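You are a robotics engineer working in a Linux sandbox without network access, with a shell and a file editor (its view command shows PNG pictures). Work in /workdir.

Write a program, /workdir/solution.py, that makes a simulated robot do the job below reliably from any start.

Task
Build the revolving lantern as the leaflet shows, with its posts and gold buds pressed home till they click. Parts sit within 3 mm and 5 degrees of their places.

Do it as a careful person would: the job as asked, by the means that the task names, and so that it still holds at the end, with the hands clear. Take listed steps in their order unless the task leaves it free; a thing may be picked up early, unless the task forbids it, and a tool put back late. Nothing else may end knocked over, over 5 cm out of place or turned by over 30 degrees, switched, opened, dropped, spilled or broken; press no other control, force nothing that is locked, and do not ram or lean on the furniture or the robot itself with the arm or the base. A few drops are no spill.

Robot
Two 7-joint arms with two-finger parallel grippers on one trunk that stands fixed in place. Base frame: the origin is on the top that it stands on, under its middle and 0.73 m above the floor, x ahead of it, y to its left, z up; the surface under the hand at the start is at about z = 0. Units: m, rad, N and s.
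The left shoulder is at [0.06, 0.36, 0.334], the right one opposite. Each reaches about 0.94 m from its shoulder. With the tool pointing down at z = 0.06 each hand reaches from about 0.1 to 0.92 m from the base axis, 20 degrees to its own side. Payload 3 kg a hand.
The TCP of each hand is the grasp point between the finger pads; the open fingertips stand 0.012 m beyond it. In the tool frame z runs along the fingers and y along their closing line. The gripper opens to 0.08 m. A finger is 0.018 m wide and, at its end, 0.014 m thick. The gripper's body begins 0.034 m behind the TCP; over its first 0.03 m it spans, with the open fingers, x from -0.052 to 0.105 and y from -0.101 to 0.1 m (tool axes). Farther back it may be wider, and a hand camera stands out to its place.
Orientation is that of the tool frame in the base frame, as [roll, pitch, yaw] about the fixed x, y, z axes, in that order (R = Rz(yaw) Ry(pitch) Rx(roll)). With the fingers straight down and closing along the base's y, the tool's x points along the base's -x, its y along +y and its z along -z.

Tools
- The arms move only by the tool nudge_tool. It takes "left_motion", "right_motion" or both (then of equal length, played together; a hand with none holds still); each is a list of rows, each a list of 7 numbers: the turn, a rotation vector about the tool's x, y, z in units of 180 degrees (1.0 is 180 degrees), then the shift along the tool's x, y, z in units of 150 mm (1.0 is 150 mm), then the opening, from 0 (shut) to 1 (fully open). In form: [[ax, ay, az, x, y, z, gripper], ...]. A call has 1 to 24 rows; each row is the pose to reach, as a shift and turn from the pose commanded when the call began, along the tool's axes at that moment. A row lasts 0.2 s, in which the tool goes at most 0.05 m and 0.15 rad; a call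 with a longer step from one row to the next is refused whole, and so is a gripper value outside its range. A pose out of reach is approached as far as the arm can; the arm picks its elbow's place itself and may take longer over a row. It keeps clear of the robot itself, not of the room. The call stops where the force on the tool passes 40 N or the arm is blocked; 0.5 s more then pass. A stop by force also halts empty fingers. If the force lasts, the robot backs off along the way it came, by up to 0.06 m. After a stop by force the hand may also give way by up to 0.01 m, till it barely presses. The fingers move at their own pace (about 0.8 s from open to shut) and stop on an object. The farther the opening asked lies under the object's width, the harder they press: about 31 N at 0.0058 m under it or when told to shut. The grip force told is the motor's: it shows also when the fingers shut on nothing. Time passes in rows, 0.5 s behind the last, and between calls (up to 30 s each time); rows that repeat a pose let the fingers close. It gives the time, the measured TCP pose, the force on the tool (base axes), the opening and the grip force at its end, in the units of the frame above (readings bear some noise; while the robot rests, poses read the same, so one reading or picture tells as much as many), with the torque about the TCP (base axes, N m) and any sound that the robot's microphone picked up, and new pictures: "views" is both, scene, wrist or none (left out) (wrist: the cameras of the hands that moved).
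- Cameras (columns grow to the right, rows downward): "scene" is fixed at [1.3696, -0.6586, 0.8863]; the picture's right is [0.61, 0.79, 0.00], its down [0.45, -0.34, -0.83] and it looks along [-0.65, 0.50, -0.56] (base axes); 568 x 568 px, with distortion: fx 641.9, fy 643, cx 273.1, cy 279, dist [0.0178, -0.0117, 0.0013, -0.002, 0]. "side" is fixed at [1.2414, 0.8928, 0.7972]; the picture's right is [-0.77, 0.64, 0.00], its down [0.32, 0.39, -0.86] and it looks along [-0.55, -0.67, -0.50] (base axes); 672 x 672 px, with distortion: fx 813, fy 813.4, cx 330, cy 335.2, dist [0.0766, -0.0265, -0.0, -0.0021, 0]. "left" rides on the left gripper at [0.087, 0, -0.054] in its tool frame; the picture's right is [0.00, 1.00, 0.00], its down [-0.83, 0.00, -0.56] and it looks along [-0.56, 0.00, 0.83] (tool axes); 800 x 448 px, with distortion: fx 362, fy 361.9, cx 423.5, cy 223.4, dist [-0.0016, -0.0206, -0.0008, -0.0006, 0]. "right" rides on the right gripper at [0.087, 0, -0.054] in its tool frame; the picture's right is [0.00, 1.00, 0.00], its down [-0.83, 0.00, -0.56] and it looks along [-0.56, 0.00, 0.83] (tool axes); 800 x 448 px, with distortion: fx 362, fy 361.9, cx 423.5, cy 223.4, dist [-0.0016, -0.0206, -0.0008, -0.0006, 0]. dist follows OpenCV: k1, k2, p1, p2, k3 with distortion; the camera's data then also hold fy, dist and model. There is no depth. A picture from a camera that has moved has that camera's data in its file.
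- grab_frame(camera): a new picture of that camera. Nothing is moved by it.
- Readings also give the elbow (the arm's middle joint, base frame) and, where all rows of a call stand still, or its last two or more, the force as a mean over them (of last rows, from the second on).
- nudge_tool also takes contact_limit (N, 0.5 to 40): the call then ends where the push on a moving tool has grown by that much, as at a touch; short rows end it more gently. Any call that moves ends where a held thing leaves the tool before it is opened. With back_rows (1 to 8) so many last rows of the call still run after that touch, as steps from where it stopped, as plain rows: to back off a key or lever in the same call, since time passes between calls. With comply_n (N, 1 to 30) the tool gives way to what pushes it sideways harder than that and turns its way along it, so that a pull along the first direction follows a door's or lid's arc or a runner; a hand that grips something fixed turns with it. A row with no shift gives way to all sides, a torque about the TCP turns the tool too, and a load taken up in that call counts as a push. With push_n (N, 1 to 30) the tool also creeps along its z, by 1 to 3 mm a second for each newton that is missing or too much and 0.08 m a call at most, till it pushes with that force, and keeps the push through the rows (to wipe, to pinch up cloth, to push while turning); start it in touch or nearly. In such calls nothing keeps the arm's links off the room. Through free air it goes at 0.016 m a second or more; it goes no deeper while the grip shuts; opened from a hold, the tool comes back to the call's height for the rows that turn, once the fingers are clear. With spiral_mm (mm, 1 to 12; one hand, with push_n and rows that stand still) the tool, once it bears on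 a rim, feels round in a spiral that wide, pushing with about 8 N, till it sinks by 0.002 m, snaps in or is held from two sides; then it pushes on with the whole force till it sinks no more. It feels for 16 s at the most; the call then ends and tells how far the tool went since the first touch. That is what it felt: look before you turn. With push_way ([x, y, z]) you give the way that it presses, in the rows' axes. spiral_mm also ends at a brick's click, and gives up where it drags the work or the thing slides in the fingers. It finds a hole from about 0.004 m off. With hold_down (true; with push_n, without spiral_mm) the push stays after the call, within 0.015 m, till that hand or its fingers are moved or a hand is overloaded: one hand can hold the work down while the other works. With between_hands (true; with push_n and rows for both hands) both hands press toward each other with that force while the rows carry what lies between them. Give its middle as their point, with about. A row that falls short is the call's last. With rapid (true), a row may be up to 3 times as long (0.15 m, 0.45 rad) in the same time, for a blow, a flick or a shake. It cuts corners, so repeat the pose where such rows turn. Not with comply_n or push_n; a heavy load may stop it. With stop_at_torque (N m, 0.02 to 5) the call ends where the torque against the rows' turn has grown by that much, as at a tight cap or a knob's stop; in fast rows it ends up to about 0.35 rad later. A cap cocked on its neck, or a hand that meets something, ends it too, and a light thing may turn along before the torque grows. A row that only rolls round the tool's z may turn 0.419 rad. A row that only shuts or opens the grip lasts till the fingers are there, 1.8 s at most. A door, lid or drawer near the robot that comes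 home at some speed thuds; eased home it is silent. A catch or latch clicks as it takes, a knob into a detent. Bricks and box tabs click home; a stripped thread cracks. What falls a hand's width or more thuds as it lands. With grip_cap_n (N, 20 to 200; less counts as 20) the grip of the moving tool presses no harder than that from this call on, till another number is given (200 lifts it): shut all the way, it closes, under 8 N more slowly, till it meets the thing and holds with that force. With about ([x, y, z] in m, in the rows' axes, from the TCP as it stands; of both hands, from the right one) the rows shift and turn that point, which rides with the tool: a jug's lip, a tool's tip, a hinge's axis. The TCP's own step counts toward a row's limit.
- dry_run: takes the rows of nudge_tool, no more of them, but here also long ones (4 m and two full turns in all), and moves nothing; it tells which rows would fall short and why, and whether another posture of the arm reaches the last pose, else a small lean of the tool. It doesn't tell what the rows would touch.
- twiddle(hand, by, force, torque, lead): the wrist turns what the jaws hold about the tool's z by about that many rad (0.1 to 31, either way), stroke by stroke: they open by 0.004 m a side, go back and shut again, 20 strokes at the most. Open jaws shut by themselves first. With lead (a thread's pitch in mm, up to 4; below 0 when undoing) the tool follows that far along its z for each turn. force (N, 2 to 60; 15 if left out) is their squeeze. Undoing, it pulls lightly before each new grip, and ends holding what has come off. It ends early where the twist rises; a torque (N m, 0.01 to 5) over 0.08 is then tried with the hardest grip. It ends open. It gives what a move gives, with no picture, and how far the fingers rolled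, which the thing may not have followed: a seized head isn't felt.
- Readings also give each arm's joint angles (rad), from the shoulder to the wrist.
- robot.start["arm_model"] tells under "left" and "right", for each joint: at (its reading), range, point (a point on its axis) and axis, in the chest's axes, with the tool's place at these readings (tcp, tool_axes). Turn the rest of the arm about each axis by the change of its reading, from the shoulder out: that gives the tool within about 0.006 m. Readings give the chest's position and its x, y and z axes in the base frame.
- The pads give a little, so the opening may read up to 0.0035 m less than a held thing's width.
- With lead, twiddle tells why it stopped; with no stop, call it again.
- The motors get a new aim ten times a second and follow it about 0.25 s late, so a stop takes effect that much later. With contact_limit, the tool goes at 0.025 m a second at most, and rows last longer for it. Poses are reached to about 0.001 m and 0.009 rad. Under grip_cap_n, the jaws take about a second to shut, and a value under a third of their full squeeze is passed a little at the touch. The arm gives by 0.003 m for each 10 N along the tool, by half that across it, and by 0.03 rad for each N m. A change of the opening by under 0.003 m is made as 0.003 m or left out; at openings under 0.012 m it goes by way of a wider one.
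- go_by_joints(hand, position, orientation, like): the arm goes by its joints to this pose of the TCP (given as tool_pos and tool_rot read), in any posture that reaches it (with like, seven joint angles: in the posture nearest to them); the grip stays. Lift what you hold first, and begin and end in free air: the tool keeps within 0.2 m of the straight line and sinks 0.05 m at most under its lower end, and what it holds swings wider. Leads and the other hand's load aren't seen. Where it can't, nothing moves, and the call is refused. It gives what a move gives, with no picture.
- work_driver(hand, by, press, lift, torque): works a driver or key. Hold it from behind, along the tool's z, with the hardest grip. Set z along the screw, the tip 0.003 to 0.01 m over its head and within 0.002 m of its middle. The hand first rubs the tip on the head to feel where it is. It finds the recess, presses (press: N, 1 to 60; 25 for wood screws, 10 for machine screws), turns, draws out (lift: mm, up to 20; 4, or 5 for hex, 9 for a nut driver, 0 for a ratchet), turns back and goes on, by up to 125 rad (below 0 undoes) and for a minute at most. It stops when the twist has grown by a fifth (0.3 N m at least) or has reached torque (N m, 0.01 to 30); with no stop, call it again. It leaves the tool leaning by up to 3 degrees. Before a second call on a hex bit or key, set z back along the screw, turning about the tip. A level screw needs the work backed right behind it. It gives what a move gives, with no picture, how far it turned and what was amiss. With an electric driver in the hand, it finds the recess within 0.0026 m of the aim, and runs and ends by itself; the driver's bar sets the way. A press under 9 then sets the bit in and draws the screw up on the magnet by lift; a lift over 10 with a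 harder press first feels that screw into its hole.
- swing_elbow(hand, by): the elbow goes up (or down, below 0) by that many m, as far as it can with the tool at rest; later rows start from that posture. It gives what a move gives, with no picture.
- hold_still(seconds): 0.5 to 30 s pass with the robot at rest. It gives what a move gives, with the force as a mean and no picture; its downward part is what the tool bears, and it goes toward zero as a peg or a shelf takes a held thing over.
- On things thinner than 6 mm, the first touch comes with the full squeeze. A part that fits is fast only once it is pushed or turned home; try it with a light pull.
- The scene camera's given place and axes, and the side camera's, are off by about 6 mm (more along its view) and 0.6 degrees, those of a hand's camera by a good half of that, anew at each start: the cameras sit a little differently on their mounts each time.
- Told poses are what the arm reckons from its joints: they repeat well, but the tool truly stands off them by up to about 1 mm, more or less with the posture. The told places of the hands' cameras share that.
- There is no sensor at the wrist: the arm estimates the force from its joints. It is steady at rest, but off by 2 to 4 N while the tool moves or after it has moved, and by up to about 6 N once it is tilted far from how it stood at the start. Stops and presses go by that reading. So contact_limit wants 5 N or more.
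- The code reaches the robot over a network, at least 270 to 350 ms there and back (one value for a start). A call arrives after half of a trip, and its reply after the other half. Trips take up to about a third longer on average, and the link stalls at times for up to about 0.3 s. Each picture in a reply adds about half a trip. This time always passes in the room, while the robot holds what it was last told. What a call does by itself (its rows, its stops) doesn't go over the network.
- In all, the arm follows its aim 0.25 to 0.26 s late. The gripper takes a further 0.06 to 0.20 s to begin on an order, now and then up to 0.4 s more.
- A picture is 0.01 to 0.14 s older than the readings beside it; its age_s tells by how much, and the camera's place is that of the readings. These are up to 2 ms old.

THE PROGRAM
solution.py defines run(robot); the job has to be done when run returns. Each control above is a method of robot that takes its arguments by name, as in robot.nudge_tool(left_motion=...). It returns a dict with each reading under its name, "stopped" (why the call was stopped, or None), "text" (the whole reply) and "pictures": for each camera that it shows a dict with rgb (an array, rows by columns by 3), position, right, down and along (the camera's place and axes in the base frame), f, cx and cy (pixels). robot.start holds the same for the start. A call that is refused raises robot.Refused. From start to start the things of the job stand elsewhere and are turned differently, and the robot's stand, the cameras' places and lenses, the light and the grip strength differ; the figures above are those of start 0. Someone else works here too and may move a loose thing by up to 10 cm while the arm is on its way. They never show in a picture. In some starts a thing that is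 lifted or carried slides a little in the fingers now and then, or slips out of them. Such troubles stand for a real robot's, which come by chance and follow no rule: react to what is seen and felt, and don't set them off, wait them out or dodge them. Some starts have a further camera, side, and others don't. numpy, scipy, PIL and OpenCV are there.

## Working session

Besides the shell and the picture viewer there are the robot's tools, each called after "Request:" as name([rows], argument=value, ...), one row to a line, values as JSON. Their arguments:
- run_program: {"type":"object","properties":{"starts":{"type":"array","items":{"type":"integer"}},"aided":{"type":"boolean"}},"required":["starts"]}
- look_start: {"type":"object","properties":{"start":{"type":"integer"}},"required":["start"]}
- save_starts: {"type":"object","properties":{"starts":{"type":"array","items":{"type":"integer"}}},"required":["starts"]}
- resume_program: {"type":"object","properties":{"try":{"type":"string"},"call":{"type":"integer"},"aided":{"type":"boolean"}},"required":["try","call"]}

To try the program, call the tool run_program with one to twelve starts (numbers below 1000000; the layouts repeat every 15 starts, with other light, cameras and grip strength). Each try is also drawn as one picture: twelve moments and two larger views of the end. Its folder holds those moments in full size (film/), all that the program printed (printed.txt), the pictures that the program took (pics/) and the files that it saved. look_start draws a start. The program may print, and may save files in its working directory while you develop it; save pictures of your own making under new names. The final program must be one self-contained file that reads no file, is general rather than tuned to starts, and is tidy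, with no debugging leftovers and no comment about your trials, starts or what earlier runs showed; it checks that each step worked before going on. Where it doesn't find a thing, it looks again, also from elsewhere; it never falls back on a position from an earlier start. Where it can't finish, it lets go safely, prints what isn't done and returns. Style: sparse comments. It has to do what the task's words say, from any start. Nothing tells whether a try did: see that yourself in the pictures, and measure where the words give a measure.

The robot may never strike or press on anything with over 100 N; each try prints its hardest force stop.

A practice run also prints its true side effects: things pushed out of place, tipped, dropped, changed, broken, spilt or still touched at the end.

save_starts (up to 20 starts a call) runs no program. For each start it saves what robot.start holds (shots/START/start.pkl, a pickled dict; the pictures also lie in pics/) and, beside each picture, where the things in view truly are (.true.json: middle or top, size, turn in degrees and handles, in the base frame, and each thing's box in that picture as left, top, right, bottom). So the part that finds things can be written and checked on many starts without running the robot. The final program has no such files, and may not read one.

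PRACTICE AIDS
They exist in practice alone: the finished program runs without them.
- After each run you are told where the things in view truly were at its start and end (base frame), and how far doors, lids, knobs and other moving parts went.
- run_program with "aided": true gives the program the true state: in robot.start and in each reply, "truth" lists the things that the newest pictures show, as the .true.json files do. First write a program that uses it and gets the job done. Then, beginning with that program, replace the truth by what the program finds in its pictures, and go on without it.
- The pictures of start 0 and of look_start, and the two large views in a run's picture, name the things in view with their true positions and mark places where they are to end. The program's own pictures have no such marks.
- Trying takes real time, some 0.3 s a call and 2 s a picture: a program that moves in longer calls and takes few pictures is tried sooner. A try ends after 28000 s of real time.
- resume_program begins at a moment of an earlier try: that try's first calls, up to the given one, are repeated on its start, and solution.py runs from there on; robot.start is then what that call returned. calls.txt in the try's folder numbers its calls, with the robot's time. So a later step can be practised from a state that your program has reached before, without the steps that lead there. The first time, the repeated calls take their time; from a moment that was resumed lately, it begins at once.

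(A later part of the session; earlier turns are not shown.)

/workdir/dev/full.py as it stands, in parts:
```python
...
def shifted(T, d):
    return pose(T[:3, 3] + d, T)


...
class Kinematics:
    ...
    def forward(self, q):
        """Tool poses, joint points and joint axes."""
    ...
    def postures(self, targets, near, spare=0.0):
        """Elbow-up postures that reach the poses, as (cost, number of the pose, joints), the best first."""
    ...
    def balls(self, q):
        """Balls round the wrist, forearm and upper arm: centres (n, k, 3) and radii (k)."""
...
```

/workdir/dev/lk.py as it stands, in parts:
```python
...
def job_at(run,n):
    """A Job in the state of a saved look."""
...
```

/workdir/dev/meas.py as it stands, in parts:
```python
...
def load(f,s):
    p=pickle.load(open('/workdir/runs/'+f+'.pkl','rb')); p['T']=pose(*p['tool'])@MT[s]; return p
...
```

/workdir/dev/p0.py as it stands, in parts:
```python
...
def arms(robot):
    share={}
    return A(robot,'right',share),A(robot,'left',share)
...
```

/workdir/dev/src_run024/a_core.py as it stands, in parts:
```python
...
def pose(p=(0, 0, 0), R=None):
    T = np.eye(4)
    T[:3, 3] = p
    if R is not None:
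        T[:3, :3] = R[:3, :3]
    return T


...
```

```bash
cd /workdir; cat dev/src/i_job.py
```

```text
# ---------------------------------------------------------------- the job

ATTEMPTS = 8
PECKS = 0.0013 * np.array([0 * X, 0 * X, X, -X, Y, -Y, *(1.4 * (x * X + y * Y) for x, y in CORNERS)])
SEARCH_ORDER = [FRAMES, DRUMS, POSTS, YELLOWS, PINKS, LAMPS, BUDS]


def gaze(point, height, yaw, pitch, roll=0):
    """The tool pose at a height from which its camera faces a point; angles in degrees."""
    tool = hand_pose(Z * height, yaw * DEG, pitch * DEG, roll * DEG)
    eye, sight = carry(tool, (0.087, 0, -0.054)), tool[:3, :3] @ (-0.5, 0, 0.866)
    return shifted(tool, point - eye - sight * (point[2] - eye[2]) / sight[2])


class Job:
    def __init__(self, robot):
        self.link, self.scene = Link(robot), Scene()
        self.arms = [Arm(self.link, side) for side in ('left', 'right')]
        self.plan, self.failed = None, []   # the move in hand, and those that went wrong in this step
        self.clue = None                    # where a part went missing

    # -------- moving and looking

    def other(self, arm):
        return self.arms[arm is self.arms[0]]

    def room(self, arm):
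        return Room(self.scene, self.scene.things() + [self.other(arm).body])

    def park(self, arm):
        arm.travel(self.room(arm), hand_pose((0.42, arm.sign * 0.56, 0.38)))

    def go(self, arm, target, like=None):
        """Travels to a pose, with the other arm out of the way."""
        other = self.other(arm)
        reach = min(other.sign * (at(other.aim) - carry(target, -d * Z))[1] for d in (0, 0.25))
        if reach < 0.24:
            self.park(other)
        arm.travel(self.room(arm), target, like)

    def watch(self, arm, target):
        """Places the other hand where it sees the lantern while this one works at the target."""
        other = self.other(arm)
        post = gaze(at(self.scene.base) + Z * 0.11, 0.29, -other.sign * 118, -20)
        beyond = max(other.sign * (carry(T, -d * Z) - at(post))[1] for d in (0, 0.25) for T in (target, arm.aim))
        post = shifted(post, Y * other.sign * max(beyond + 0.245, 0))
        if gap(at(post), at(other.aim)) > 0.04 or angle_between(post, other.aim) > 0.1:
            other.travel(self.room(other), post)

    def look(self, *arms):
        reply = self.link.call('nudge_tool', **{arm.side + '_motion': [arm.row()] for arm in arms}, views='wrist')
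        for arm in arms:
            arm.check_load()
        return [arm.view(reply['pictures'][arm.side], [self.other(arm).body]) for arm in arms]

    def visit(self, arm, poses, like=None):
        """Yields views from those of the poses to which there is a way."""
        for tool in poses:
            try:
                self.go(arm, tool, like)
            except NoWay:
                continue
            yield from self.look(arm)

    def tour(self, arm, poses):
        arm.grip(0.08)
        return list(self.visit(arm, poses))

    def sweep(self, yaw, pitch, x, ys):
        return [view for arm in self.arms for view in self.tour(
            arm, [hand_pose((x, arm.sign * y + 0.02, 0.33), -arm.sign * yaw * DEG, pitch * DEG) for y in ys])]

    # -------- finding

    def survey(self):
        """Looks over the table, calibrates both cameras on the base, and finds everything."""
        views = self.sweep(0, 30, 0.51, (0.08, 0.28, 0.48))
        base = self.scene.find_base(views)
        if base is None:
            views += self.sweep(180, 12, 0.5, (0.08, 0.28, 0.48))
            base = self.scene.find_base(views)
        if base is None:
            raise Trouble('the base is not to be seen')
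        bases = []
        for arm in self.arms[::-1]:
            turns = [(0, 5, 0), (45, 10, 20), (90, 30, -10), (135, 10, -20), (180, 25, 0)]
            poses = [gaze(at(base), 0.26, -arm.sign * yaw, pitch, -arm.sign * roll) for yaw, pitch, roll in turns]
            poses += [hand_pose((0.45, arm.sign * y + 0.04, 0.31), -arm.sign * np.pi, 12 * DEG) for y in (0.24, 0.46)]
            views += self.tour(arm, poses)
            own = [view for view in views if view.camera is arm.camera]
            balance(arm.camera, own, base)
            place, share = calibrate(arm.camera, own, base, ())
            if share < 0.5:
                raise Trouble(f'the {arm.side} camera does not make out the base')
            bases.append(place)
        self.scene.find_furniture(views, bases[0])
        self.scene.gather(SEARCH_ORDER, views, self.scene.bounds(), fallen=False)
        if any(self.scene.missing(kind) for kind in STEPS):
            self.search(SEARCH_ORDER)

    def search(self, kinds):
        """Looks for missing parts: round the place where one was last, then all over the table."""
        scene, clue, views = self.scene, self.clue, []
        self.clue = None
        if clue is not None:
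            arm = self.arms[int(clue[1] < 0)]
            spot, height = np.r_[clue[:2], 0.05], max(clue[2] + 0.11, 0.31)
            turns = [(-60, 0), (0, 15), (60, 0), (120, 15), (180, 0)]
            views = self.tour(arm, [gaze(spot, height, -arm.sign * yaw, pitch) for yaw, pitch in turns])
            low, high = scene.bounds()
            scene.gather(kinds, views, (np.maximum(low, clue[:2] - 0.2), np.minimum(high, clue[:2] + 0.2)))
        for yaw, pitch, x in ((0, 30, 0.56), (180, 20, 0.48), (90, 25, 0.42)):
            if any(scene.missing(kind) for kind in kinds):
                views += self.sweep(yaw, pitch, x, (0.06, 0.2, 0.34, 0.48))
                scene.gather(kinds, views, scene.bounds())

    def lose(self, part, why):
        self.clue = part.middle
        if part in self.scene.loose:
            self.scene.loose.remove(part)
        raise Trouble(f'the {part.kind.name} {why}')

    def track_part(self, part, views):
        others = self.scene.things(part)
        move, share = refit([part], views, others, part.kind.nearby)
        if not part.kind.rack:
            slid = refit([part], views, others, np.minimum(part.kind.nearby, (4, 4, 0.5, 0.1, 0.1, 8)))
            move, share = slid if slid[1] > share - 0.1 else (move, share)
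        newest = outlines([part.moved(move)], views[-1:], others)
        if share < 0.5 * part.kind.least or support(newest) < 0.15 and sum(line.length.sum() for line in newest) > 120:
            self.lose(part, 'is not where it was')
        part.pose = self.scene.settled(part.kind, move @ part.pose)

    def track_load(self, arm, views):
        """Measures how the load has slid and swivelled along the pads; gives its pose in the views."""
        tool, slip = views[0].tool, arm.load.pose @ inv(arm.grasp)
        last = tool @ pose(at(slip) * (1, 0, 1), rot(rotvec(slip) * Y)) @ arm.grasp
        best = 0.15
        for guess, reach in ((tool @ arm.grasp, 6), (last, 8), (last, 24), (shifted(last, -Z * 0.008), 16)):
            move, share = fit([Thing(arm.load.shape, guess)], views, self.scene.things(), (1, 0.4, 1.5, 0.3, 0.8, 0.4),
                              tool, (reach, reach / 2, 4, 2.5))
            if share > best:
                best, arm.load.pose = share + 0.12, inv(tool) @ move @ guess
        return tool @ arm.load.pose

    def track_lantern(self, views, others, seat):
        """Measures where the lantern stands, and makes the views agree with it round the seat."""
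        scene = self.scene
        others = others + scene.fixed + scene.loose
        move, share = refit(scene.lantern, views, others, (2, 2, 0.3, 0.02, 0.02, 1), scene.base)
        if share < 0.25:
            scene.find_lantern(views, others)
            raise Trouble('the lantern is not where it was')
        scene.move_lantern(move)
        firm = [thing for thing in scene.lantern if thing.shape in (BASE, POST)]
        for view in views:
            register(view, firm, others + scene.lantern[len(firm):], scene.base @ seat)

    # -------- handling

    def approach(self, plan):
        """Looks at the part from beside and from over it; gives the tool's pose for the grip."""
        arm, part, grip, room = plan.arm, plan.part, plan.grip, self.room(plan.arm)
        asides = (shifted(plan.pick @ pose((0, y, -0.09)), Z * z) for z in np.arange(0, 0.4, 0.03) for y in (0.07, -0.07))
        asides = [tool for tool in asides if room.passage(arm, tool) > 0.022][:4]
        views, pick = list(itertools.islice(self.visit(arm, asides, plan.pick_joints), 1)), plan.pick
        for hover in (False, True) if views else (True,):
            if hover:
                self.go(arm, pick @ HOVER, plan.pick_joints)
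                views += self.look(arm)
            self.track_part(part, views)
            pick = part.kind.matched(part.pose, pick @ inv(grip.pose)) @ grip.pose
        room, posture = Room(self.scene, self.scene.things(part)), arm.model.inverse(pick[None], [arm.joints], relax=False)[0]
        if room.hand(pick, grip.opening).min() < 0.0005 or room.arm(arm.model, posture) < 0.003:
            raise Trouble(f'there is no room round the {part.kind.name}')
        return pick

    def take(self, plan):
        """Grips a part, lifts it and sees how it sits in the fingers."""
        arm, part, grip = plan.arm, plan.part, plan.grip
        self.plan = plan
        arm.grip(grip.opening)
        pick = plan.pick = self.approach(plan)
        arm.slide(pick @ pose(-0.035 * Z))
        arm.slide(pick, step=0.005, limit=8)
        if np.linalg.norm(at(arm.tool) - at(pick)) > 0.003:
            arm.slide(pick @ HOVER)
            raise Trouble(f'the fingers met something at the {part.kind.name}')
        arm.grasp = pose(at(inv(arm.tool) @ pick) * (1, 0, 1)) @ inv(grip.pose)
        arm.grip(0)
        if not max(grip.width - 0.009, 0.0015) < arm.read('opening') < grip.width + 0.004:
            arm.grip(grip.opening)
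            arm.slide(pick @ HOVER)
            self.lose(part, 'was not caught')
        self.scene.loose.remove(part)
        arm.load, arm.width = Part(part.kind, arm.grasp), arm.read('opening')
        arm.slide(shifted(pick, Z * 0.06), step=0.008)
        self.track_load(arm, self.look(arm))

    def let_go(self, arm):
        """Opens the fingers; gives the part as it was left."""
        part = Part(arm.load.kind, arm.tool @ arm.load.pose)
        arm.load = None
        self.scene.loose.append(part)
        arm.grip(self.plan.grip.opening)
        return part

    def set_down(self, arm, tool, like):
        """Rests the load where it would be with the tool at this pose, had it not slipped."""
        kind, grip = arm.load.kind, self.plan.grip
        goal = tool @ inv(grip.pose)
        tool = shifted(tool, Z * (goal - tool @ arm.load.pose)[2, 3])
        self.go(arm, shifted(tool, Z * 0.04), like)
        if tilt_of(goal) < 5 * DEG:
            seen = self.track_load(arm, self.look(arm))
            true = kind.matched(goal, seen) @ inv(seen) @ arm.aim
            if self.room(arm).hand(true, grip.opening).min() > 0.001:
                tool = true
        heights = []
        for peck in [*PECKS[1:], None] if kind.rack else PECKS[:1]:
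            peck = PECKS[1 + np.argmin(heights)] if peck is None else peck
            arm.slide(shifted(tool, peck + Z * 0.035))
            arm.slide(shifted(tool, peck - Z * 0.01), step=0.002, limit=6)
            heights.append(at(arm.tool)[2] - at(tool)[2])
            if heights[-1] < 0.005:
                break
        part = self.let_go(arm)
        part.pose = self.scene.settled(kind, part.pose)
        arm.slide(arm.aim @ HOVER)

    def shift(self, plan):
        """Moves a part to another resting place."""
        self.take(plan)
        self.set_down(plan.arm, plan.place, plan.place_joints)

    def line_up(self, arm, seat):
        """Brings the load over its seat, by both cameras; gives the aim at which it would be seated."""
        kind = arm.load.kind
        for attempt in range(5):
            views = self.look(arm, self.other(arm))
            self.track_lantern(views, [arm.held], seat)
            seen = self.track_load(arm, views)
            goal = kind.matched(self.scene.base @ seat, seen)
            if attempt == 0 or angle_between(goal, seen) > 0.8 * DEG:
                tool = goal @ inv(seen) @ arm.aim
            else:
                tool = shifted(arm.aim, at(goal) - at(seen))
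                if np.linalg.norm((at(goal) + Z * kind.lead - at(seen)) * (1, 1, 0.3)) < 0.0007:
                    break
            arm.descend(shifted(tool, Z * kind.lead))
        return tool

    def enter(self, arm, tool):
        """Lowers the load, slowly where it may touch; tells whether it has found its way in."""
        kind = arm.load.kind
        stages = [(kind.lead - 0.036, 0.002), (0.008, 0.005)] if kind.lead > 0.05 else []
        for height, step in stages + [(0.002 if kind.clicks else -0.005, 0.002)]:
            if not arm.slide(shifted(tool, Z * height), step, limit=7):
                break
        return at(arm.tool)[2] - at(tool)[2] < kind.entered

    def press_home(self, arm, tool):
        """Presses till it clicks. The arm gives away from its shoulder, so the aim leans toward that."""
        way = -Z - 0.2 * unit((at(tool) - arm.model.points[0]) * (1, 1, 0))
        for depth in (0.009, 0.016):
            if not self.link.clicked:
                arm.slide(shifted(tool, way * depth), step=0.003, limit=36, rest=2)
                arm.slide(shifted(tool, Z * (at(arm.tool) - at(tool))[2]), step=0.005)
        return self.link.clicked

    def insert(self, plan, seat):
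        """Takes a part, puts it in its seat and checks that it sits there."""
        arm, kind, scene = plan.arm, plan.part.kind, self.scene
        self.take(plan)
        self.watch(arm, plan.place)
        self.go(arm, shifted(plan.place, Z * (kind.lead + 0.012)), plan.place_joints)
        self.link.clicked = False
        for peck in PECKS:
            tool = shifted(self.line_up(arm, seat), peck)
            if peck.any():
                arm.descend(shifted(tool, Z * kind.lead))
            entered = self.enter(arm, tool)
            if (self.link.clicked or entered and self.press_home(arm, tool)) if kind.clicks else entered:
                break
            arm.slide(shifted(tool, Z * (kind.lead + 0.01)), step=0.008)
        else:
            raise Trouble(f'the {kind.name} does not go in')
        part = self.let_go(arm)
        if kind.clicks:
            scene.build_in(part, seat)
        arm.slide(shifted(arm.aim, Z * 0.06))
        if not kind.clicks:
            self.check_seated(arm, part, seat)
            scene.build_in(part, seat)

    def check_seated(self, arm, part, seat):
        kind, scene = part.kind, self.scene
        views = self.look(arm, self.other(arm))
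        self.track_lantern(views, [], seat)
        goal = Thing(kind.shape, kind.matched(scene.base @ seat, part.pose))
        move, share = refit([goal], views, scene.things(part), (0.7, 0.7, 1.5, 1, 1, 1))
        part.pose = move @ goal.pose
        if share < 0.5 * kind.least:
            self.lose(part, 'is not in its place')
        if not scene.sits(part, seat):
            raise Trouble(f'the {kind.name} does not sit right')

    def put_back(self, arm):
        if arm.load.kind is POSTS and arm.width < 0.011:  # it has slid down and hangs by its peg
            grip = self.plan.grip.pose
            arm.load.pose = arm.grasp = inv(shifted(grip, Z * (0.174 - at(grip)[2])))
        self.set_down(arm, self.plan.pick, self.plan.pick_joints)

    def put_below(self, arm):
        for _ in range(5):
            if not arm.slide(shifted(arm.aim, -Z * 0.1), step=0.005, limit=6):
                break
        part = self.let_go(arm)
        arm.slide(shifted(arm.aim, Z * 0.06))
        self.lose(part, 'had to be let go')

    def free_hands(self):
        """After a trouble: puts down what is held, or notes where it was lost."""
        for arm, put in itertools.product(self.arms, (self.put_back, self.put_below)):
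            try:
                if arm.load and not arm.empty:
                    put(arm)
            except Trouble as trouble:
                print(f'On putting it down: {trouble}.')
            if arm.load and arm.empty:
                self.clue, arm.load = arm.held.middle, None
                with suppress(Trouble):
                    arm.slide(shifted(arm.aim, Z * 0.04))

    # -------- planning

    def planner(self, part, grips, goals, things):
        return Planner(Room(self.scene, things), self.arms, part.kind, grips, goals, self.failed)

    def onward(self, part, seats, things):
        """Gives a function that plans a part's next move among things: into a seat if it stands, else upright."""
        kind, scene = part.kind, self.scene
        inserter = self.planner(part, kind.grips, [scene.base @ seat for seat in seats], things)
        spots, free = scene.stations(things), scene.free_places(part, [pose()])
        for arm in self.arms:
            spots += [spot for spot in free if arm.sign * at(spot - scene.base)[1] > 0][:4]
        stander = self.planner(part, kind.side_grips, [s for s in spots if inserter.usable(Part(kind, s), 1)], things)
        return lambda there, margin=0.0015: (inserter if there.stands else stander).plan(there, margin)

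    def plan_shift(self, part, later):
        """A way to stand a part up, or to bring it to a spot from which there is a way on, now or later."""
        kind, things = part.kind, self.scene.things(part)
        if part.stands:
            grips, stances, ways = kind.grips, [pose()], [later]
        else:
            now = self.onward(part, [], things)
            plan = now(part)
            if plan:
                return plan
            stances = resting(kind.shape, 0, [tilt_of(part.pose) / DEG], steps(45))
            grips, ways = [*kind.side_grips, *tight_grips(part)], [later, now]
        mover = self.planner(part, grips, [], things)
        mover.grips = mover.usable(part, 8)
        plans = []
        for place in self.scene.free_places(part, stances) if mover.grips else ():
            mover.aim_at([place])
            plan = mover.plan(part)
            then = plan and next(filter(None, (way(Part(kind, place), 0.004) for way in ways)), None)
            if then:
                plan.cost += then.cost
                plans.append(plan)
            if len(plans) == 4:
                break
        return cheapest(plans)

    def persist(self, kind, step):
        """Repeats a step for a kind of part till it reports that it is done."""
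        self.failed, fruitless = [], 0
        for _ in range(ATTEMPTS):
            self.plan = None
            try:
                if self.clue is not None or not self.scene.parts(kind):
                    self.search([kind])
                    fruitless += not self.scene.parts(kind)
                if fruitless == 2:
                    break
                if step():
                    return
            except Trouble as trouble:
                print(f'Trying again: {trouble}.')
                self.failed += [self.plan] if self.plan else []
                self.free_hands()
        raise Trouble(f'the {kind.name} could not be placed')

    def install(self, kind, seat):
        """Puts a part into the seat, or moves one toward that; tells whether the seat is filled."""
        scene, parts = self.scene, self.scene.parts(kind)
        for part in parts:
            if not kind.clicks and scene.sits(part, seat):
                scene.build_in(part, seat)
        if scene.filled(kind, seat):
            return True
        grips = [*kind.grips, *kind.side_grips]
        plan = cheapest(self.planner(p, grips, [scene.base @ seat], scene.things(p)).plan(p) for p in parts)
        if plan:
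            self.insert(plan, seat)
            return True
        ways = [(part, self.onward(part, [seat], scene.things(part))) for part in parts]
        plan = cheapest(way(part) for part, way in ways if not part.stands)
        plan = plan or next(filter(None, itertools.starmap(self.plan_shift, ways)), None)
        if not plan:
            raise Trouble(f'no {kind.name} is within reach')
        self.shift(plan)

    def make_reachable(self, kind):
        """Moves one part that would be hard to take once the steps before its own are done; tells if there is none."""
        scene, earlier = self.scene, STEPS[:STEPS.index(kind)]
        built = [Thing(k.shape, scene.base @ seat) for k in earlier for seat in k.seats]
        built += [Thing(kind.shape, scene.base @ seat) for seat in kind.seats[:-1]]
        for part in scene.parts(kind):
            later = self.onward(part, kind.seats[-1:], scene.things(part, *(p for p in scene.loose if p.kind in earlier)) + built)
            ready = (part.stands or kind is BUDS) and later(part, 0.004)
            plan = not ready and self.plan_shift(part, later)
            if plan:
                self.shift(plan)
                return False
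        return True

    def build(self):
        self.survey()
        for kind in (LAMPS, BUDS):
            with suppress(Trouble):
                self.persist(kind, lambda: self.make_reachable(kind))
        for kind in STEPS:
            for seat in kind.seats:
                self.persist(kind, lambda: self.install(kind, seat))

    def withdraw(self):
        self.free_hands()
        for arm in self.arms:
            try:
                self.park(arm)
            except Trouble as trouble:
                print(f'Could not withdraw: {trouble}.')


def run(robot):
    job = Job(robot)
    try:
        job.build()
        print('The lantern is built.')
    except Trouble as trouble:
        left = [(len(k.seats) - sum(t.shape is k.shape for t in job.scene.lantern), k.name) for k in STEPS]
        print(f'Stopped: {trouble}. Not placed:', ', '.join(f'{n} x {name}' for n, name in left if n))
    job.withdraw()
```

```bash
cd /workdir; head -60 runs/024_start1100/log.txt | cut -c1-230; sed -n 74,92p runs/024_start1100/calls.txt | cut -c1-400
```

```text
   0    0.0   0.5 survey 
  44   72.6  22.8   survey -> [('top frame', [420, 385, 29], 0), ('drum', [564, 216, 64], 0), ('post', [551, -157, 102], 0), ('post', [550, -320, 104], 0), ('post', [549, -265, 103], 0), ('post', [549, -210, 104], 0), ('yellow scr
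  44   72.6  31.3 shift bud left cost 13.6 pick([661.5 195.1  15.9] y170 l15) place([585.8 360.4  27.9] y-49 l15)
  49  111.8  31.4   track_part -> share 0.77 moved [ 0.7 -0.1 -0. ] 1.1deg ERR [0.7 0.1 0.1] tilt 90.0/90.0
  51  115.4  31.5   track_part -> share 0.74 moved [ 0.   0.  -0.1] 0.4deg ERR [0.7 0.1 0.1] tilt 90.0/90.0
  53  119.5  31.5       nudge_tool left lim 8 pos [661.8 194.9  15.8] F [0.4 1.2 1.2] open 0.0387  []
  56  124.3  31.6   track_load -> slip [-0.   0.2  0.6] [ 0.   0.  -0.1] open 29.4 ERR [ 1.4 -0.4 -0.2] tilt 90.2/91.0 foot [182.2 156.2  31.2]
  61  138.4  31.6       nudge_tool left lim 6 pos [586.  360.6  28. ] F [-0.6  1.9  0.5] open 0.0294 stopped in row 21 (left hand): the force on the tool changed by as much as was asked; the commanded pose now lies on the row's li
  63  141.7  46.0 shift bud left cost 13.6 pick([356.5  96.3  26.6] y177 l0) place([352.2 215.3  26.6] y-180 l0)
  68  163.8  46.1   track_part -> share 0.75 moved [ 1.5 -0.4 -0. ] 0.1deg ERR [ 0.5 -1.   0.1] tilt 90.0/90.0
  70  167.3  46.2   track_part -> share 0.75 moved [-0.1  0.1 -0.1] 0.1deg ERR [ 0.4 -0.9  0.1] tilt 90.0/90.0
  72  171.5  46.2       nudge_tool left lim 8 pos [358.3  96.   27. ] F [0.3 1.  1.4] open 0.0336  []
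  75  176.4  46.3   track_load -> slip [0.  0.2 0.2] [-0.  0.  0.] open 20.5 ERR [ 0.1  0.  -0.4] tilt 89.9/90.0 foot [-103.    41.1   42.9]
  80  189.4  46.4       nudge_tool left lim 6 pos [352.  215.4  26.3] F [0.2 1.4 1.2] open 0.0205 stopped in row 20 (left hand): the force on the tool changed by as much as was asked; the commanded pose now lies on the row's lin [
  82  193.9  64.1 shift bud right cost 12.3 pick([357.4 215.2  27. ] y-180 l0) place([358.  215.3  27. ] y180 l0)
  83  213.3  64.2 park left
  84  214.5  64.3   ! cross the left arm fell short
  84  214.5  64.3   ! park the left arm fell short
  84  214.5  64.3   ! shift the left arm fell short
  84  214.5  64.3 free_hands 
  84  214.5  83.4 shift bud left cost 14.7 pick([351.6 215.2  26.6] y-180 l0) place([352.2 215.3  26.6] y-180 l0)
  86  235.8  83.5   ! cross the left arm fell short
  86  235.8  83.5   ! shift the left arm fell short
  86  235.8  83.5 free_hands 
  86  235.8 101.4 shift bud left cost 12.5 pick([351.6 215.2  26.6] y0 l0) place([551.  413.5  26.6] y-90 l0)
  87  254.7 101.4   ! cross the left arm has no clear way
  88  255.9 101.5   ! cross the left arm fell short
  88  255.9 101.5   ! shift the left arm fell short
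  88  255.9 101.5 free_hands 
  88  255.9 119.2 shift bud left cost 15.4 pick([351.6 215.2  26.6] y0 l0) place([551.  413.5  26.6] y-90 l0)
  89  274.6 119.3   ! cross the left arm has no clear way
  90  275.9 119.4   ! cross the left arm fell short
  90  275.9 119.4   ! shift the left arm fell short
  90  275.9 119.4 free_hands 
  90  275.9 153.3 shift bud right cost 13.9 pick([360.4 215.2  30. ] y0 l0) place([410.3 -74.6  30. ] y90 l0)
  91  306.9 153.3 park left
  92  308.1 153.4   ! cross the left arm fell short
  92  308.1 153.4   ! park the left arm fell short
  92  308.1 153.4   ! shift the left arm fell short
  92  308.1 153.4 free_hands 
  92  308.1 186.6 shift bud right cost 15.5 pick([360.4 215.2  30. ] y0 l0) place([418.  227.9  30. ] y-45 l0)
  93  339.1 186.6 park left
  94  340.3 186.7   ! cross the left arm fell short
  94  340.3 186.7   ! park the left arm fell short
  94  340.3 186.7   ! shift the left arm fell short
  94  340.3 186.7 free_hands 
  94  340.3 187.4 insert post right cost 3.8 pick([ 549.6 -320.6  162.9] y92 l0) place([406.1 122.1 172.6] y-180 l0)
  97  346.4 187.5   track_part -> share 0.61 moved [-1.   0.3 -0.6] 1.2deg ERR [-1.4 -0.   1.3] tilt 0.6/0.0
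  99  350.0 187.7   track_part -> share 0.71 moved [-0.3 -0.5  0.9] 1.7deg ERR [-1.7 -0.5  2.2] tilt 0.1/0.0
 101  354.3 187.7       nudge_tool right lim 8 pos [ 548.5 -319.9  162.8] F [ 0.1 -0.5  0.6] open 0.0362  []
 104  359.2 187.8   track_load -> slip [-0.7  1.1  0. ] [0.2 0.2 0.1] open 16.0 ERR [-2.2 -0.7  2.4] tilt 0.4/0.0 foot [  72.5 -375.5   36.8]
 105  360.6 187.9   ! cross the left arm fell short
 105  360.6 187.9   ! insert the left arm fell short
 105  360.6 187.9 free_hands 
 107  362.9 188.0   track_load -> slip [-0.8  1.2  0.1] [0.2 0.2 0. ] open 16.0 ERR [-2.1 -0.5  2.4] tilt 0.3/0.0 foot [  72.6 -375.3   16.8]
 109  369.4 188.1       nudge_tool right lim 6 pos [ 550.3 -320.8  163. ] F [ 1.5  1.7 -1.4] open 0.016 stopped in row 21 (right hand): the force on the tool changed by as much as was asked; the commanded pose now lies on the row'
 111  372.7 188.9 insert post right cost 4.1 pick([ 549.1 -320.5  163.4] y-90 l0) place([406.1 122.1 172.6] y90 l0)
 114  381.0 189.1   track_part -> share 0.74 moved [ 1.1  0.5 -0.5] 0.7deg ERR [-0.5 -0.   1.9] tilt 0.3/0.0
 116  384.5 189.2   track_part -> share 0.77 moved [0.2 0.2 0.3] 0.5deg ERR [-0.3  0.2  2.2] tilt 0.3/0.0
 118  388.7 189.2       nudge_tool right lim 8 pos [ 551.1 -320.   163.3] F [ 2.3  1.6 -1.5] open 0.0358  []
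74 175.4 s nudge_tool
75 176.4 s nudge_tool
76 178.3 s nudge_tool
77 180.5 s go_by_joints
78 183.4 s nudge_tool
79 184.5 s nudge_tool
80 189.4 s nudge_tool
81 190.7 s nudge_tool
82 193.9 s nudge_tool
83 213.3 s nudge_tool
84 214.5 s nudge_tool
85 234.7 s nudge_tool
86 235.8 s nudge_tool
87 254.7 s nudge_tool
88 255.9 s nudge_tool
89 274.6 s nudge_tool
90 275.9 s nudge_tool
91 306.9 s nudge_tool
92 308.1 s nudge_tool
```

```bash
cd /workdir; cat dev/lk.py dev/dbg.py; cat dev/t17.py; cat dev/src/a_core.py
```

```text
from off import *
SH=[TRAY, LEAFLET, COUNTER, POST_RACK, SCREEN_RACK, BASE] + [k.shape for k in STEPS]
def body(tool,opening):
    return Thing(Shape([brick(PLAIN, *b) for b in np.r_[HAND_BOXES, finger_boxes(opening)]], spacing=0.015, skin=0.02), tool)
def look(run,n):
    d=pickle.load(open('/workdir/runs/%s/look%04d.pkl'%(run,n),'rb'))
    V=[]
    for c,im,tool,op,side,ot,oo in d['views']:
        cam=Camera.__new__(Camera); cam.mount,cam.focus,cam.centre,cam.dist,cam.size,cam.tray=c
        v=View.__new__(View); v.camera,v.tool,v.blockers,v.rgb,v.fingers,v.side=cam,tool,[body(ot,oo)],cv2.imdecode(im,1),finger_boxes(op),side
        V.append(v)
    sc=Scene(); sc.table=d['table']
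    sc.fixed=[Thing(SH[k],p) for k,p in d['fixed']]; sc.lantern=[Thing(SH[k],p) for k,p in d['lantern']]
    sc.loose=[Part(STEPS[k-6],p) for k,p in d['loose']]; sc.tray=sc.fixed[0] if sc.fixed else None
    held=None
    for s,(k,p) in d['loads'].items():
        for v in V:
            if v.side==s: held=Part(STEPS[k-6],v.tool@p)
    return sc,V,held,d['truth']
def looks(run): return sorted(int(f[-8:-4]) for f in glob.glob('/workdir/runs/%s/look*.pkl'%run))
def tbase(truth):
    P=[t for t in truth if 'base' in t['name']]
    return upright(np.array(P[0]['centre'])+Z*.01,wrap(P[0]['yaw']*DEG,np.pi/2)) if P else None
def save(ims,f='/tmp/o.png',cols=2):
    h=max(i.shape[0] for i in ims); w=max(i.shape[1] for i in ims)
    ims=[np.pad(i,((0,h-i.shape[0]),(0,w-i.shape[1]),(0,0))) for i in ims]
    while len(ims)%cols: ims.append(ims[0]*0)
    cv2.imwrite(f,np.vstack([np.hstack(ims[k:k+cols]) for k in range(0,len(ims),cols)]))
class FakeLink:
    def __init__(s,st): s.readings=dict(st)
def job_at(run,n):
    """A Job in the state of a saved look."""
    d=pickle.load(open('/workdir/runs/%s/look%04d.pkl'%(run,n),'rb'))
    st=pickle.load(open('/workdir/shots/%d/start.pkl'%(int(run.split('start')[1])%15),'rb'))
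    class R: start=st
    j=Job(R); sc,V,held,tr=look(run,n); j.scene=sc; j.link.readings=dict(st)
    for a in j.arms:
        set_arm(j,a,d['joints'][a.side])
    for w in d['views']: j.link.readings[w[4]+'_opening']=w[3]
    for s,(k,p) in d['loads'].items(): j.arms[s=='right'].load=Part(STEPS[k-6],p)
    return j
def set_arm(j,a,q):
    T=a.model.forward(q)[0][0]; r=j.link.readings
    r[a.side+'_joint angles']=q; r[a.side+'_tool_pos']=at(T); r[a.side+'_tool_rot']=roll_pitch_yaw(T); a.aim=T


# ---- debug hooks
import time as _t, pickle as _pk
_LOG = open('log.txt', 'w')
_S = {'clock': 0, 'n': 0, 'truth': {}, 'views': 0}
np.set_printoptions(precision=1, suppress=True, linewidth=200)
def log(*a):
    print('%4d %6.1f %5.1f' % (_S['n'], _S['clock'], _t.process_time()), *a, file=_LOG, flush=True)
_call = Link.call
def _c(self, control, **k):
    try:
        r = _call(self, control, **k)
    except Trouble as t:
        log('   REFUSED', t); raise
    _S['clock'] = r.get('clock', 0); _S['n'] += 1
    if 'truth' in r and r['truth'] and r.get('pictures'): _S['truth'] = r['truth']
    side = k.get('hand') or ('left' if 'left_motion' in k else 'right')
    heard = re.findall('heard:[^\n]*', r['text'])
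    if r['stopped'] or heard or 'contact_limit' in k:
        log('     ', control, side, 'lim', k.get('contact_limit'), 'pos', np.array(r[side + '_tool_pos']) * 1e3, 'F', np.array(r[side + '_wrist_force']), 'open', r[side + '_opening'], (r['stopped'] or '')[:130], heard)
    return r
Link.call = _c
_H = {'post': .088, 'lamp': .056, 'drum': .0525, 'screen': .07, 'frame': .017, 'bud': .015, 'base': None}
def terr(name, P):
    key = next(k for k in _H if k in name)
    c = carry(P, Z * _H[key]) if _H[key] else at(P)
    T = [t for t in _S['truth'] if key in t['name']]
    if not T: return ''
    t = min(T, key=lambda t: np.linalg.norm(np.array(t['centre']) - c))
    return 'ERR %s tilt %.1f/%.1f' % ((c - t['centre']) * 1e3, tilt_of(P) / DEG, t.get('tilt', 0))
def _wrap(cls, name, before=None, after=None):
    f = getattr(cls, name)
    def g(self, *a, **k):
        if before: log(name, before(self, *a, **k))
        try:
            r = f(self, *a, **k)
        except Trouble as t:
            log('  !', name, t); raise
        if after: log(' ', name, '->', after(self, r, *a, **k))
        return r
    setattr(cls, name, g)
def _show(p): return '%s %s cost %.1f pick(%s y%.0f l%.0f) place(%s y%.0f l%.0f)' % (p.part.kind.name, p.arm.side, p.cost, at(p.pick) * 1e3, wrap(np.arctan2(-p.pick[0, 1], p.pick[1, 1])) / DEG, 180 - tilt_of(p.pick) / DEG, at(p.place) * 1e3, wrap(np.arctan2(-p.place[0, 1], p.place[1, 1])) / DEG, 180 - tilt_of(p.place) / DEG)
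_refit = refit
def refit(group, views, others, spread, pivot=None):
    r = _refit(group, views, others, spread, pivot)
    _S['fit'] = 'share %.2f moved %s %.1fdeg' % (r[1], (carry(r[0], group[0].middle) - group[0].middle) * 1e3, np.linalg.norm(rotvec(r[0])) / DEG)
    return r
_wrap(Job, 'survey', lambda s: '', lambda s, r: [(p.kind.name, np.round(p.middle * 1e3).astype(int).tolist(), round(tilt_of(p.pose) / DEG)) for p in s.scene.loose])
_wrap(Job, 'search', lambda s, k: [x.name for x in k], lambda s, r, k: [s.scene.missing(x) for x in k])
_wrap(Job, 'insert', lambda s, p, *a: _show(p), lambda s, r, p, *a: _S['fit'])
_wrap(Job, 'shift', lambda s, p: _show(p))
_wrap(Job, 'park', lambda s, a: a.side)
_wrap(Job, 'track_part', None, lambda s, r, p, v: _S['fit'] + ' ' + terr(p.kind.name, p.pose))
_wrap(Job, 'track_load', None, lambda s, r, a, v, *_: 'slip %s %s open %.1f ' % (at(a.load.pose @ inv(a.grasp)) * 1e3, rotvec(a.load.pose @ inv(a.grasp)) / DEG, a.read('opening') * 1e3) + terr(a.load.kind.name, r) + ' foot %s' % (at(inv(s.scene.base) @ r) * 1e3))
_wrap(Job, 'track_lantern', None, lambda s, r, *a: _S['fit'] + ' ' + terr('base', s.scene.base) + ' yaw %.2f' % (yaw_of(s.scene.base) / DEG))
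_wrap(Job, 'free_hands', lambda s: '')
_wrap(Arm, 'cross')
_wrap(Job, 'check_seated', None, lambda s, r, a, p, seat: _S['fit'] + ' off %s ' % (at(inv(s.scene.base @ seat) @ p.pose) * 1e3) + terr(p.kind.name, p.pose))
_look = Job.look
def _l(self, *arms):
    v = _look(self, *arms)
    _S['views'] += 1
    sc = self.scene
    shapes = [TRAY, LEAFLET, COUNTER, POST_RACK, SCREEN_RACK, BASE] + [k.shape for k in STEPS]
    d = dict(views=[(w.camera, w.rgb, w.tool, a.read('opening'), a.side, self.other(a).tool, self.other(a).read('opening')) for w, a in zip(v, arms)],
             table=sc.table, truth=_S['truth'], joints={a.side: a.joints for a in self.arms},
             loads={a.side: (shapes.index(a.load.shape), a.load.pose) for a in self.arms if a.load},
             **{k: [(shapes.index(t.shape), t.pose) for t in getattr(sc, k)] for k in ('fixed', 'lantern', 'loose')})
    d['views'] = [((c.mount, c.focus, c.centre, c.dist, c.size, c.tray), cv2.imencode('.png', im)[1], *r) for c, im, *r in d['views']]
    _pk.dump(d, open('look%04d.pkl' % _S['n'], 'wb'))
    return v
Job.look = _l
# offline planner test
from t15 import *
class FL:
    def __init__(s,st): s.start=st
def job_of(n):
    sc,V,by,st=scene_of(n); st=pickle.load(open('/workdir/shots/%d/start.pkl'%n,'rb'))
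    j=Job(FL(st)); j.scene=sc; return j
def show(p): return 'None' if not p else '%s %.1f pick(%s y%.0f l%.0f) place(y%.0f l%.0f z%.0f)'%(p.arm.side[0],p.cost,np.round(at(p.pick)*1e3)[:2].astype(int),wrap(np.arctan2(-p.pick[0,1],p.pick[1,1]))/DEG,180-tilt_of(p.pick)/DEG,wrap(np.arctan2(-p.place[0,1],p.place[1,1]))/DEG,180-tilt_of(p.place)/DEG,at(p.place)[2]*1e3)
if __name__=='__main__':
  for n in map(int,sys.argv[1:]):
    j=job_of(n); sc=j.scene; t0=time.time(); print('== layout',n)
    def shift(plan):
        print('  shift',plan.part.kind.name,show(plan),np.round(at(plan.place@inv(plan.grip.pose))*1e3)); plan.part.pose=sc.settled(plan.part.kind,plan.place@inv(plan.grip.pose))
    def insert(plan,seat):
        if plan.part.kind in (BUDS,LAMPS): print('  ins',plan.part.kind.name,show(plan))
        sc.loose.remove(plan.part); sc.lantern.append(Thing(plan.part.shape,sc.base@seat))
    j.shift,j.insert=shift,insert; j.survey=lambda:None; j.free_hands=lambda:sys.exit(str([(p.kind.name,np.round(p.middle*1e3).tolist(),np.round(p.pose[:3,2],2).tolist()) for p in sc.loose]))
    try: j.build()
    except (Trouble,SystemExit) as t: print('FAIL',t)
    print('  t %.1f'%(time.time()-t0))
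"""Builds the revolving lantern: posts, lamp, drum, screens, top frame, buds."""
import itertools
import re
from contextlib import suppress
from dataclasses import dataclass
from functools import lru_cache

import cv2
import numpy as np
from numpy.linalg import inv
from scipy import ndimage
from scipy.spatial import cKDTree
from scipy.spatial.transform import Rotation

X, Y, Z = np.eye(3)
DEG = np.pi / 180
CORNERS = np.array([[-1, 1], [1, 1], [1, -1], [-1, -1]])


class Trouble(Exception):
    """A step did not work."""


class NoWay(Trouble):
    """A move could not be begun."""


# ---------------------------------------------------------------- geometry

def unit(v):
    v = np.asarray(v, float)
    return v / np.maximum(np.linalg.norm(v, axis=-1, keepdims=True), 1e-12)


def rot(v):
    return cv2.Rodrigues(np.asarray(v, float))[0]


def rotvec(R):
    return Rotation.from_matrix(R[:3, :3]).as_rotvec()


def pose(p=(0, 0, 0), R=None):
    T = np.eye(4)
    T[:3, 3] = p
    if R is not None:
        T[:3, :3] = R[:3, :3]
    return T


def spin(v):
    return pose(R=rot(v))


def upright(p, yaw=0.0):
    return pose(p, rot(Z * yaw))


def pointing(p, axis):
    """A pose at p whose z lies along axis and whose y is level."""
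    axis = unit(axis)
    return pose(p, rot(Z * np.arctan2(axis[1], axis[0])) @ rot(Y * np.arccos(np.clip(axis[2], -1, 1))))


def carry(T, points):
    return np.asarray(points, float) @ T[:3, :3].T + T[:3, 3]


def shifted(T, d):
    return pose(T[:3, 3] + d, T)


def at(T):
    return T[:3, 3]


def yaw_of(T):
    return np.arctan2(T[1, 0], T[0, 0])


def tilt_of(T):
    return np.arccos(np.clip(T[2, 2], -1, 1))


def gap(a, b):
    return np.linalg.norm(np.asarray(a)[:2] - np.asarray(b)[:2])


def wrap(angle, period=2 * np.pi):
    return (angle + period / 2) % period - period / 2


def angle_between(A, B):
    return np.linalg.norm(rotvec(inv(A) @ B))


def twist_between(A, B):
    """The turn about its own z that brings A nearest to B."""
    R = inv(A) @ B
    return np.arctan2(R[1, 0] - R[0, 1], R[0, 0] + R[1, 1])


def roll_pitch_yaw(T):
    """Angles about the fixed axes; also right at a pitch of 90 degrees."""
    yaw = yaw_of(T)
    R = rot(-Z * yaw) @ T[:3, :3]
    return [np.arctan2(-R[1, 2], R[1, 1]), np.arctan2(-R[2, 0], R[0, 0]), yaw]


def hand_pose(p, yaw=0.0, pitch=0.0, roll=0.0):
    """Fingers down; at yaw 0 the camera is on the robot's side, and pitch raises it."""
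    return pose(p, rot(Z * yaw) @ rot(Y * pitch) @ rot(X * roll) @ np.diag([-1.0, 1, -1]))
```

View /workdir/runs/024_start1100/film.png

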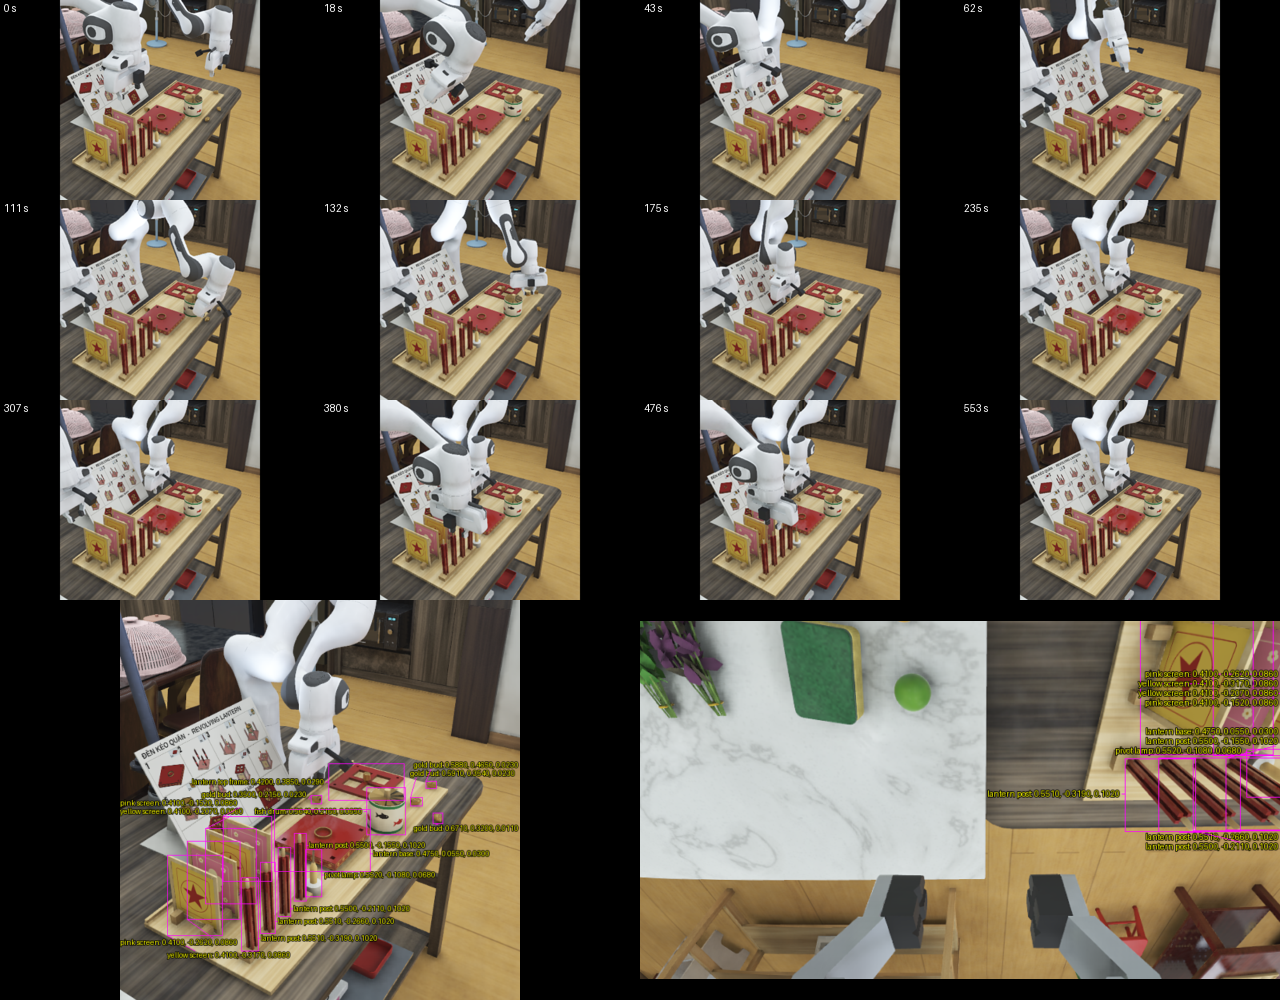

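```bash
cd /workdir; cp solution.py /tmp/solution_024.py; cat > /tmp/diag.py <<'EOF'


def run(robot):
    np.set_printoptions(precision=3, suppress=True, linewidth=200)
    r = robot.start
    print(r['text'][:1500])
    print(r.keys())
    T = pose(r['left_tool_pos'], Rotation.from_euler('xyz', r['left_tool_rot']).as_matrix())
    def row(d): return [0,0,0,*(T[:3,:3].T @ np.array(d) / .15), 0.42]
    for d in ([0,0,.03],[0,0,.1],[0.03,-0.015,.03],[0.06,-0.03,.1],[0.06,0,0]):
        try:
            print(d, robot.dry_run(left_motion=[row(np.array(d)*s) for s in (.33,.66,1)])['text'][:700])
        except robot.Refused as e: print('refused', e)
    r = robot.nudge_tool(left_motion=[row([0,0,.03]), row([0,0,.06]), row([0,0,.09])])
    print(r['text'][:1500])
EOF
cat dev/src/a_core.py /tmp/diag.py > solution.py
```

```text
(no output)
```

Request:
resume_program(try="runs/024_start1100", call=83)

```text
start 1100: the program ran to its end; ended at 216 s after 6 calls; force stops 0; side effects: none; picture: runs/025_start1100/film.png
truly, at the start (base frame, m): pivot lamp middle [0.552, -0.108, 0.068], turned -10.0 degrees; fish drum middle [0.564, 0.216, 0.065], turned 165.0 degrees; yellow screen middle [0.41, -0.317, 0.086], turned -180.0 degrees; yellow screen middle [0.41, -0.207, 0.086], turned -180.0 degrees; pink screen middle [0.41, -0.262, 0.086], turned -180.0 degrees; pink screen middle [0.41, -0.152, 0.086], turned -180.0 degrees; lantern top frame middle [0.42, 0.385, 0.029], turned 90.0 degrees; lantern post middle [0.55, -0.32, 0.102], turned 90.0 degrees; lantern post middle [0.55, -0.265, 0.102], turned 90.0 degrees; lantern post middle [0.55, -0.21, 0.102], turned 90.0 degrees; lantern post middle [0.55, -0.155, 0.102], turned 90.0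 degrees; gold bud middle [0.671, 0.32, 0.011], turned 40.0 degrees; gold bud middle [0.654, 0.196, 0.011], turned -7.0 degrees; gold bud middle [0.356, 0.097, 0.023], turned -94.0 degrees; gold bud middle [0.588, 0.465, 0.023], turned -66.0 degrees; lantern base middle [0.475, 0.055, 0.03], turned 90.0 degrees
truly, at the end (base frame, m): pivot lamp middle [0.552, -0.108, 0.068], turned -10.0 degrees; fish drum middle [0.564, 0.216, 0.065], turned 165.0 degrees; yellow screen middle [0.41, -0.317, 0.086], turned 180.0 degrees; yellow screen middle [0.41, -0.207, 0.086], turned 180.0 degrees; pink screen middle [0.41, -0.262, 0.086], turned 180.0 degrees; pink screen middle [0.41, -0.152, 0.086], turned 180.0 degrees; lantern top frame middle [0.42, 0.385, 0.029], turned 90.0 degrees; lantern post middle [0.55, -0.32, 0.102], turned 90.0 degrees; lantern post middle [0.55, -0.265, 0.102], turned 90.0 degrees; lantern post middle [0.55, -0.21, 0.102], turned 90.0 degrees; lantern post middle [0.55, -0.155, 0.102], turned 90.0 degrees; gold bud middle [0.671, 0.32, 0.011], turned 40.0 degrees; gold bud middle [0.591, 0.354, 0.023], turned 132.0 degrees; gold bud middle [0.35, 0.215, 0.023], turned -90.0 degrees; gold bud middle [0.588, 0.465, 0.023], turned -66.0 degrees; lantern base middle [0.475, 0.055, 0.03], turned 90.0 degrees
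 0.0346
left_grip_force: 0.0
left_joint angles: [-1.339, 0.857, 1.445, 2.817, -1.412, 0.862, -1.768]
left_elbow: [0.1959, 0.5799, 0.533]
right_tool_pos: [0.45, -0.42, 0.3098]
right_tool_rot: [-3.142, -0.211, 0.0]
right_wrist_force: [-1.3, -0.1, 0.1]
right_mean force: [-1.24, -0.06, 0.06]
right_moment: [-0.02, -0.11, 0.23]
right_opening: 0.0301
right_grip_force: 0.1
right_joint angles: [0.244, -0.6, -0.415, 2.726, -0.29, 0.782, -3.086]
right_elbow: [-0.0448, -0.42, 0.6369]
right joints allow a turn about the tool's z of: [6.109, -1.047]
chest position: [0.0, 0.0001, 0.3341]
chest axes: [[1.0, 0.0, 0.0], [0.0, 1.0, 0.0], [0.0, 0.0, 1.0]]
dict_keys(['stopped', 'text', 'clock', 'left_tool_pos', 'left_tool_rot', 'left_wrist_force', 'left_mean force', 'left_moment', 'left_opening', 'left_grip_force', 'left_joint angles', 'left_elbow', 'right_tool_pos', 'right_tool_rot', 'right_wrist_force', 'right_mean force', 'right_moment', 'right_opening', 'right_grip_force', 'right_joint angles', 'right_elbow', "right joints allow a turn about the tool's z of", 'chest position', 'chest axes', 'pictures', 'arm_model'])
[0, 0, 0.03] left hand would fall short: row 1, 2, 3 (row 1: the arm would meet the robot's body; short by 0.01 m and 0.0 rad; another posture of the arm reaches the last pose)
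[0, 0, 0.1] left hand would fall short: row 1, 2, 3 (row 1: the arm would meet the robot's body; short by 0.033 m and 0.0 rad; another posture of the arm reaches the last pose)
[0.03, -0.015, 0.03] every row is in reach
[0.06, -0.03, 0.1] every row is in reach
[0.06, 0, 0] every row is in reach
clock: 216.0
left_tool_pos: [0.3521, 0.2154, 0.0863]
left_tool_rot: [3.14, 0.0, 0.002]
left_wrist_force: [0.4, 1.7, -1.0]
left_moment: [-0.25, -0.1, -0.13]
left_opening: 0.0346
left_grip_force: 0.1
left_joint angles: [-1.339, 0.857, 1.445, 2.817, -1.412, 0.862, -1.768]
left_elbow: [0.1959, 0.5799, 0.533]
left hand out of reach, approached as far as the arm can: row 1 (row 1: the arm would meet the robot's body; short by 0.03 m and 0.0 rad)
right_tool_pos: [0.45, -0.42, 0.3098]
right_tool_rot: [-3.142, -0.211, 0.0]
right_wrist_force: [-1.2, 0.0, 0.0]
right_moment: [-0.04, -0.11, 0.23]
right_opening: 0.0301
right_grip_force: 0.0
right_joint angles: [0.244, -0.6, -0.415, 2.726, -0.29, 0.782, -3.086]
right_elbow: [-0.0448, -0.42, 0.6369]
left joints allow a turn about the tool's z of: [1.745, -0.175]
chest position: [0.0, 0.0001, 0.3341]
chest axes: [[1.0, 0.0, 0.0], [0.0, 1.0, 0.0], [0.0, 0.0, 1.0]]
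```

```bash
cd /workdir/dev; cat > t50.py <<'EOF'
from lk import *
np.set_printoptions(precision=3, suppress=True, linewidth=200)
j=job_at('024_start1100',75); a=j.arms[0]; m=a.model
print('shoulder',m.points[0],m.points[1])
q=np.array([-1.339, 0.857, 1.445, 2.817, -1.412, 0.862, -1.768])
T,P,A=m.forward(q); print(T[0]); print(P[0])
c,r=m.balls(q); print(np.c_[c[0],r,np.linalg.norm(c[0,:,:2]-m.points[0,:2],axis=1),np.linalg.norm(c[0]-m.points[1],axis=1)])
tool=T[0]
for z in (.027,.086,.15,.2):
    t=shifted(tool,Z*(z-at(tool)[2]))
    for cost,n,qq in m.postures([t],a.joints)[:2]:
        c,r=m.balls(qq)
        print(z,round(cost,2),qq,(np.linalg.norm(c[0,:5,:2]-m.points[0,:2],axis=1)-r[:5]))
# all looks in all runs: least distance of wrist balls from own shoulder
rows=[]
for f in sorted(glob.glob('/workdir/runs/02[1-4]_*/look*.pkl')):
    d=pickle.load(open(f,'rb'))
    for arm in j.arms:
        q=d['joints'][arm.side]; c,r=arm.model.balls(q); T,P,A=arm.model.forward(q)
        rows.append(((np.linalg.norm(c[0,:5,:2]-arm.model.points[0,:2],axis=1)-r[:5]).min(),np.linalg.norm(P[0,5]-P[0,1]),f[14:],arm.side,q,at(T[0])))
rows.sort(key=lambda r:r[0])
seen=set()
for r in rows:
    k=(r[2].split('/')[0],r[3])
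    if k in seen: continue
    seen.add(k); print('%.3f %.3f'%r[:2],*r[2:])
    if len(seen)>25: break
EOF
PYTHONPATH=. timeout 560 python3 t50.py
```

```text
Traceback (most recent call last):
  File "/workdir/dev/t50.py", line 1, in <module>
    from lk import *
  File "/workdir/dev/lk.py", line 1, in <module>
    from off import *
  File "/workdir/dev/off.py", line 4, in <module>
    from full import *
  File "/workdir/dev/full.py", line 8, in <module>
    import cv2
ModuleNotFoundError: No module named 'cv2'
```

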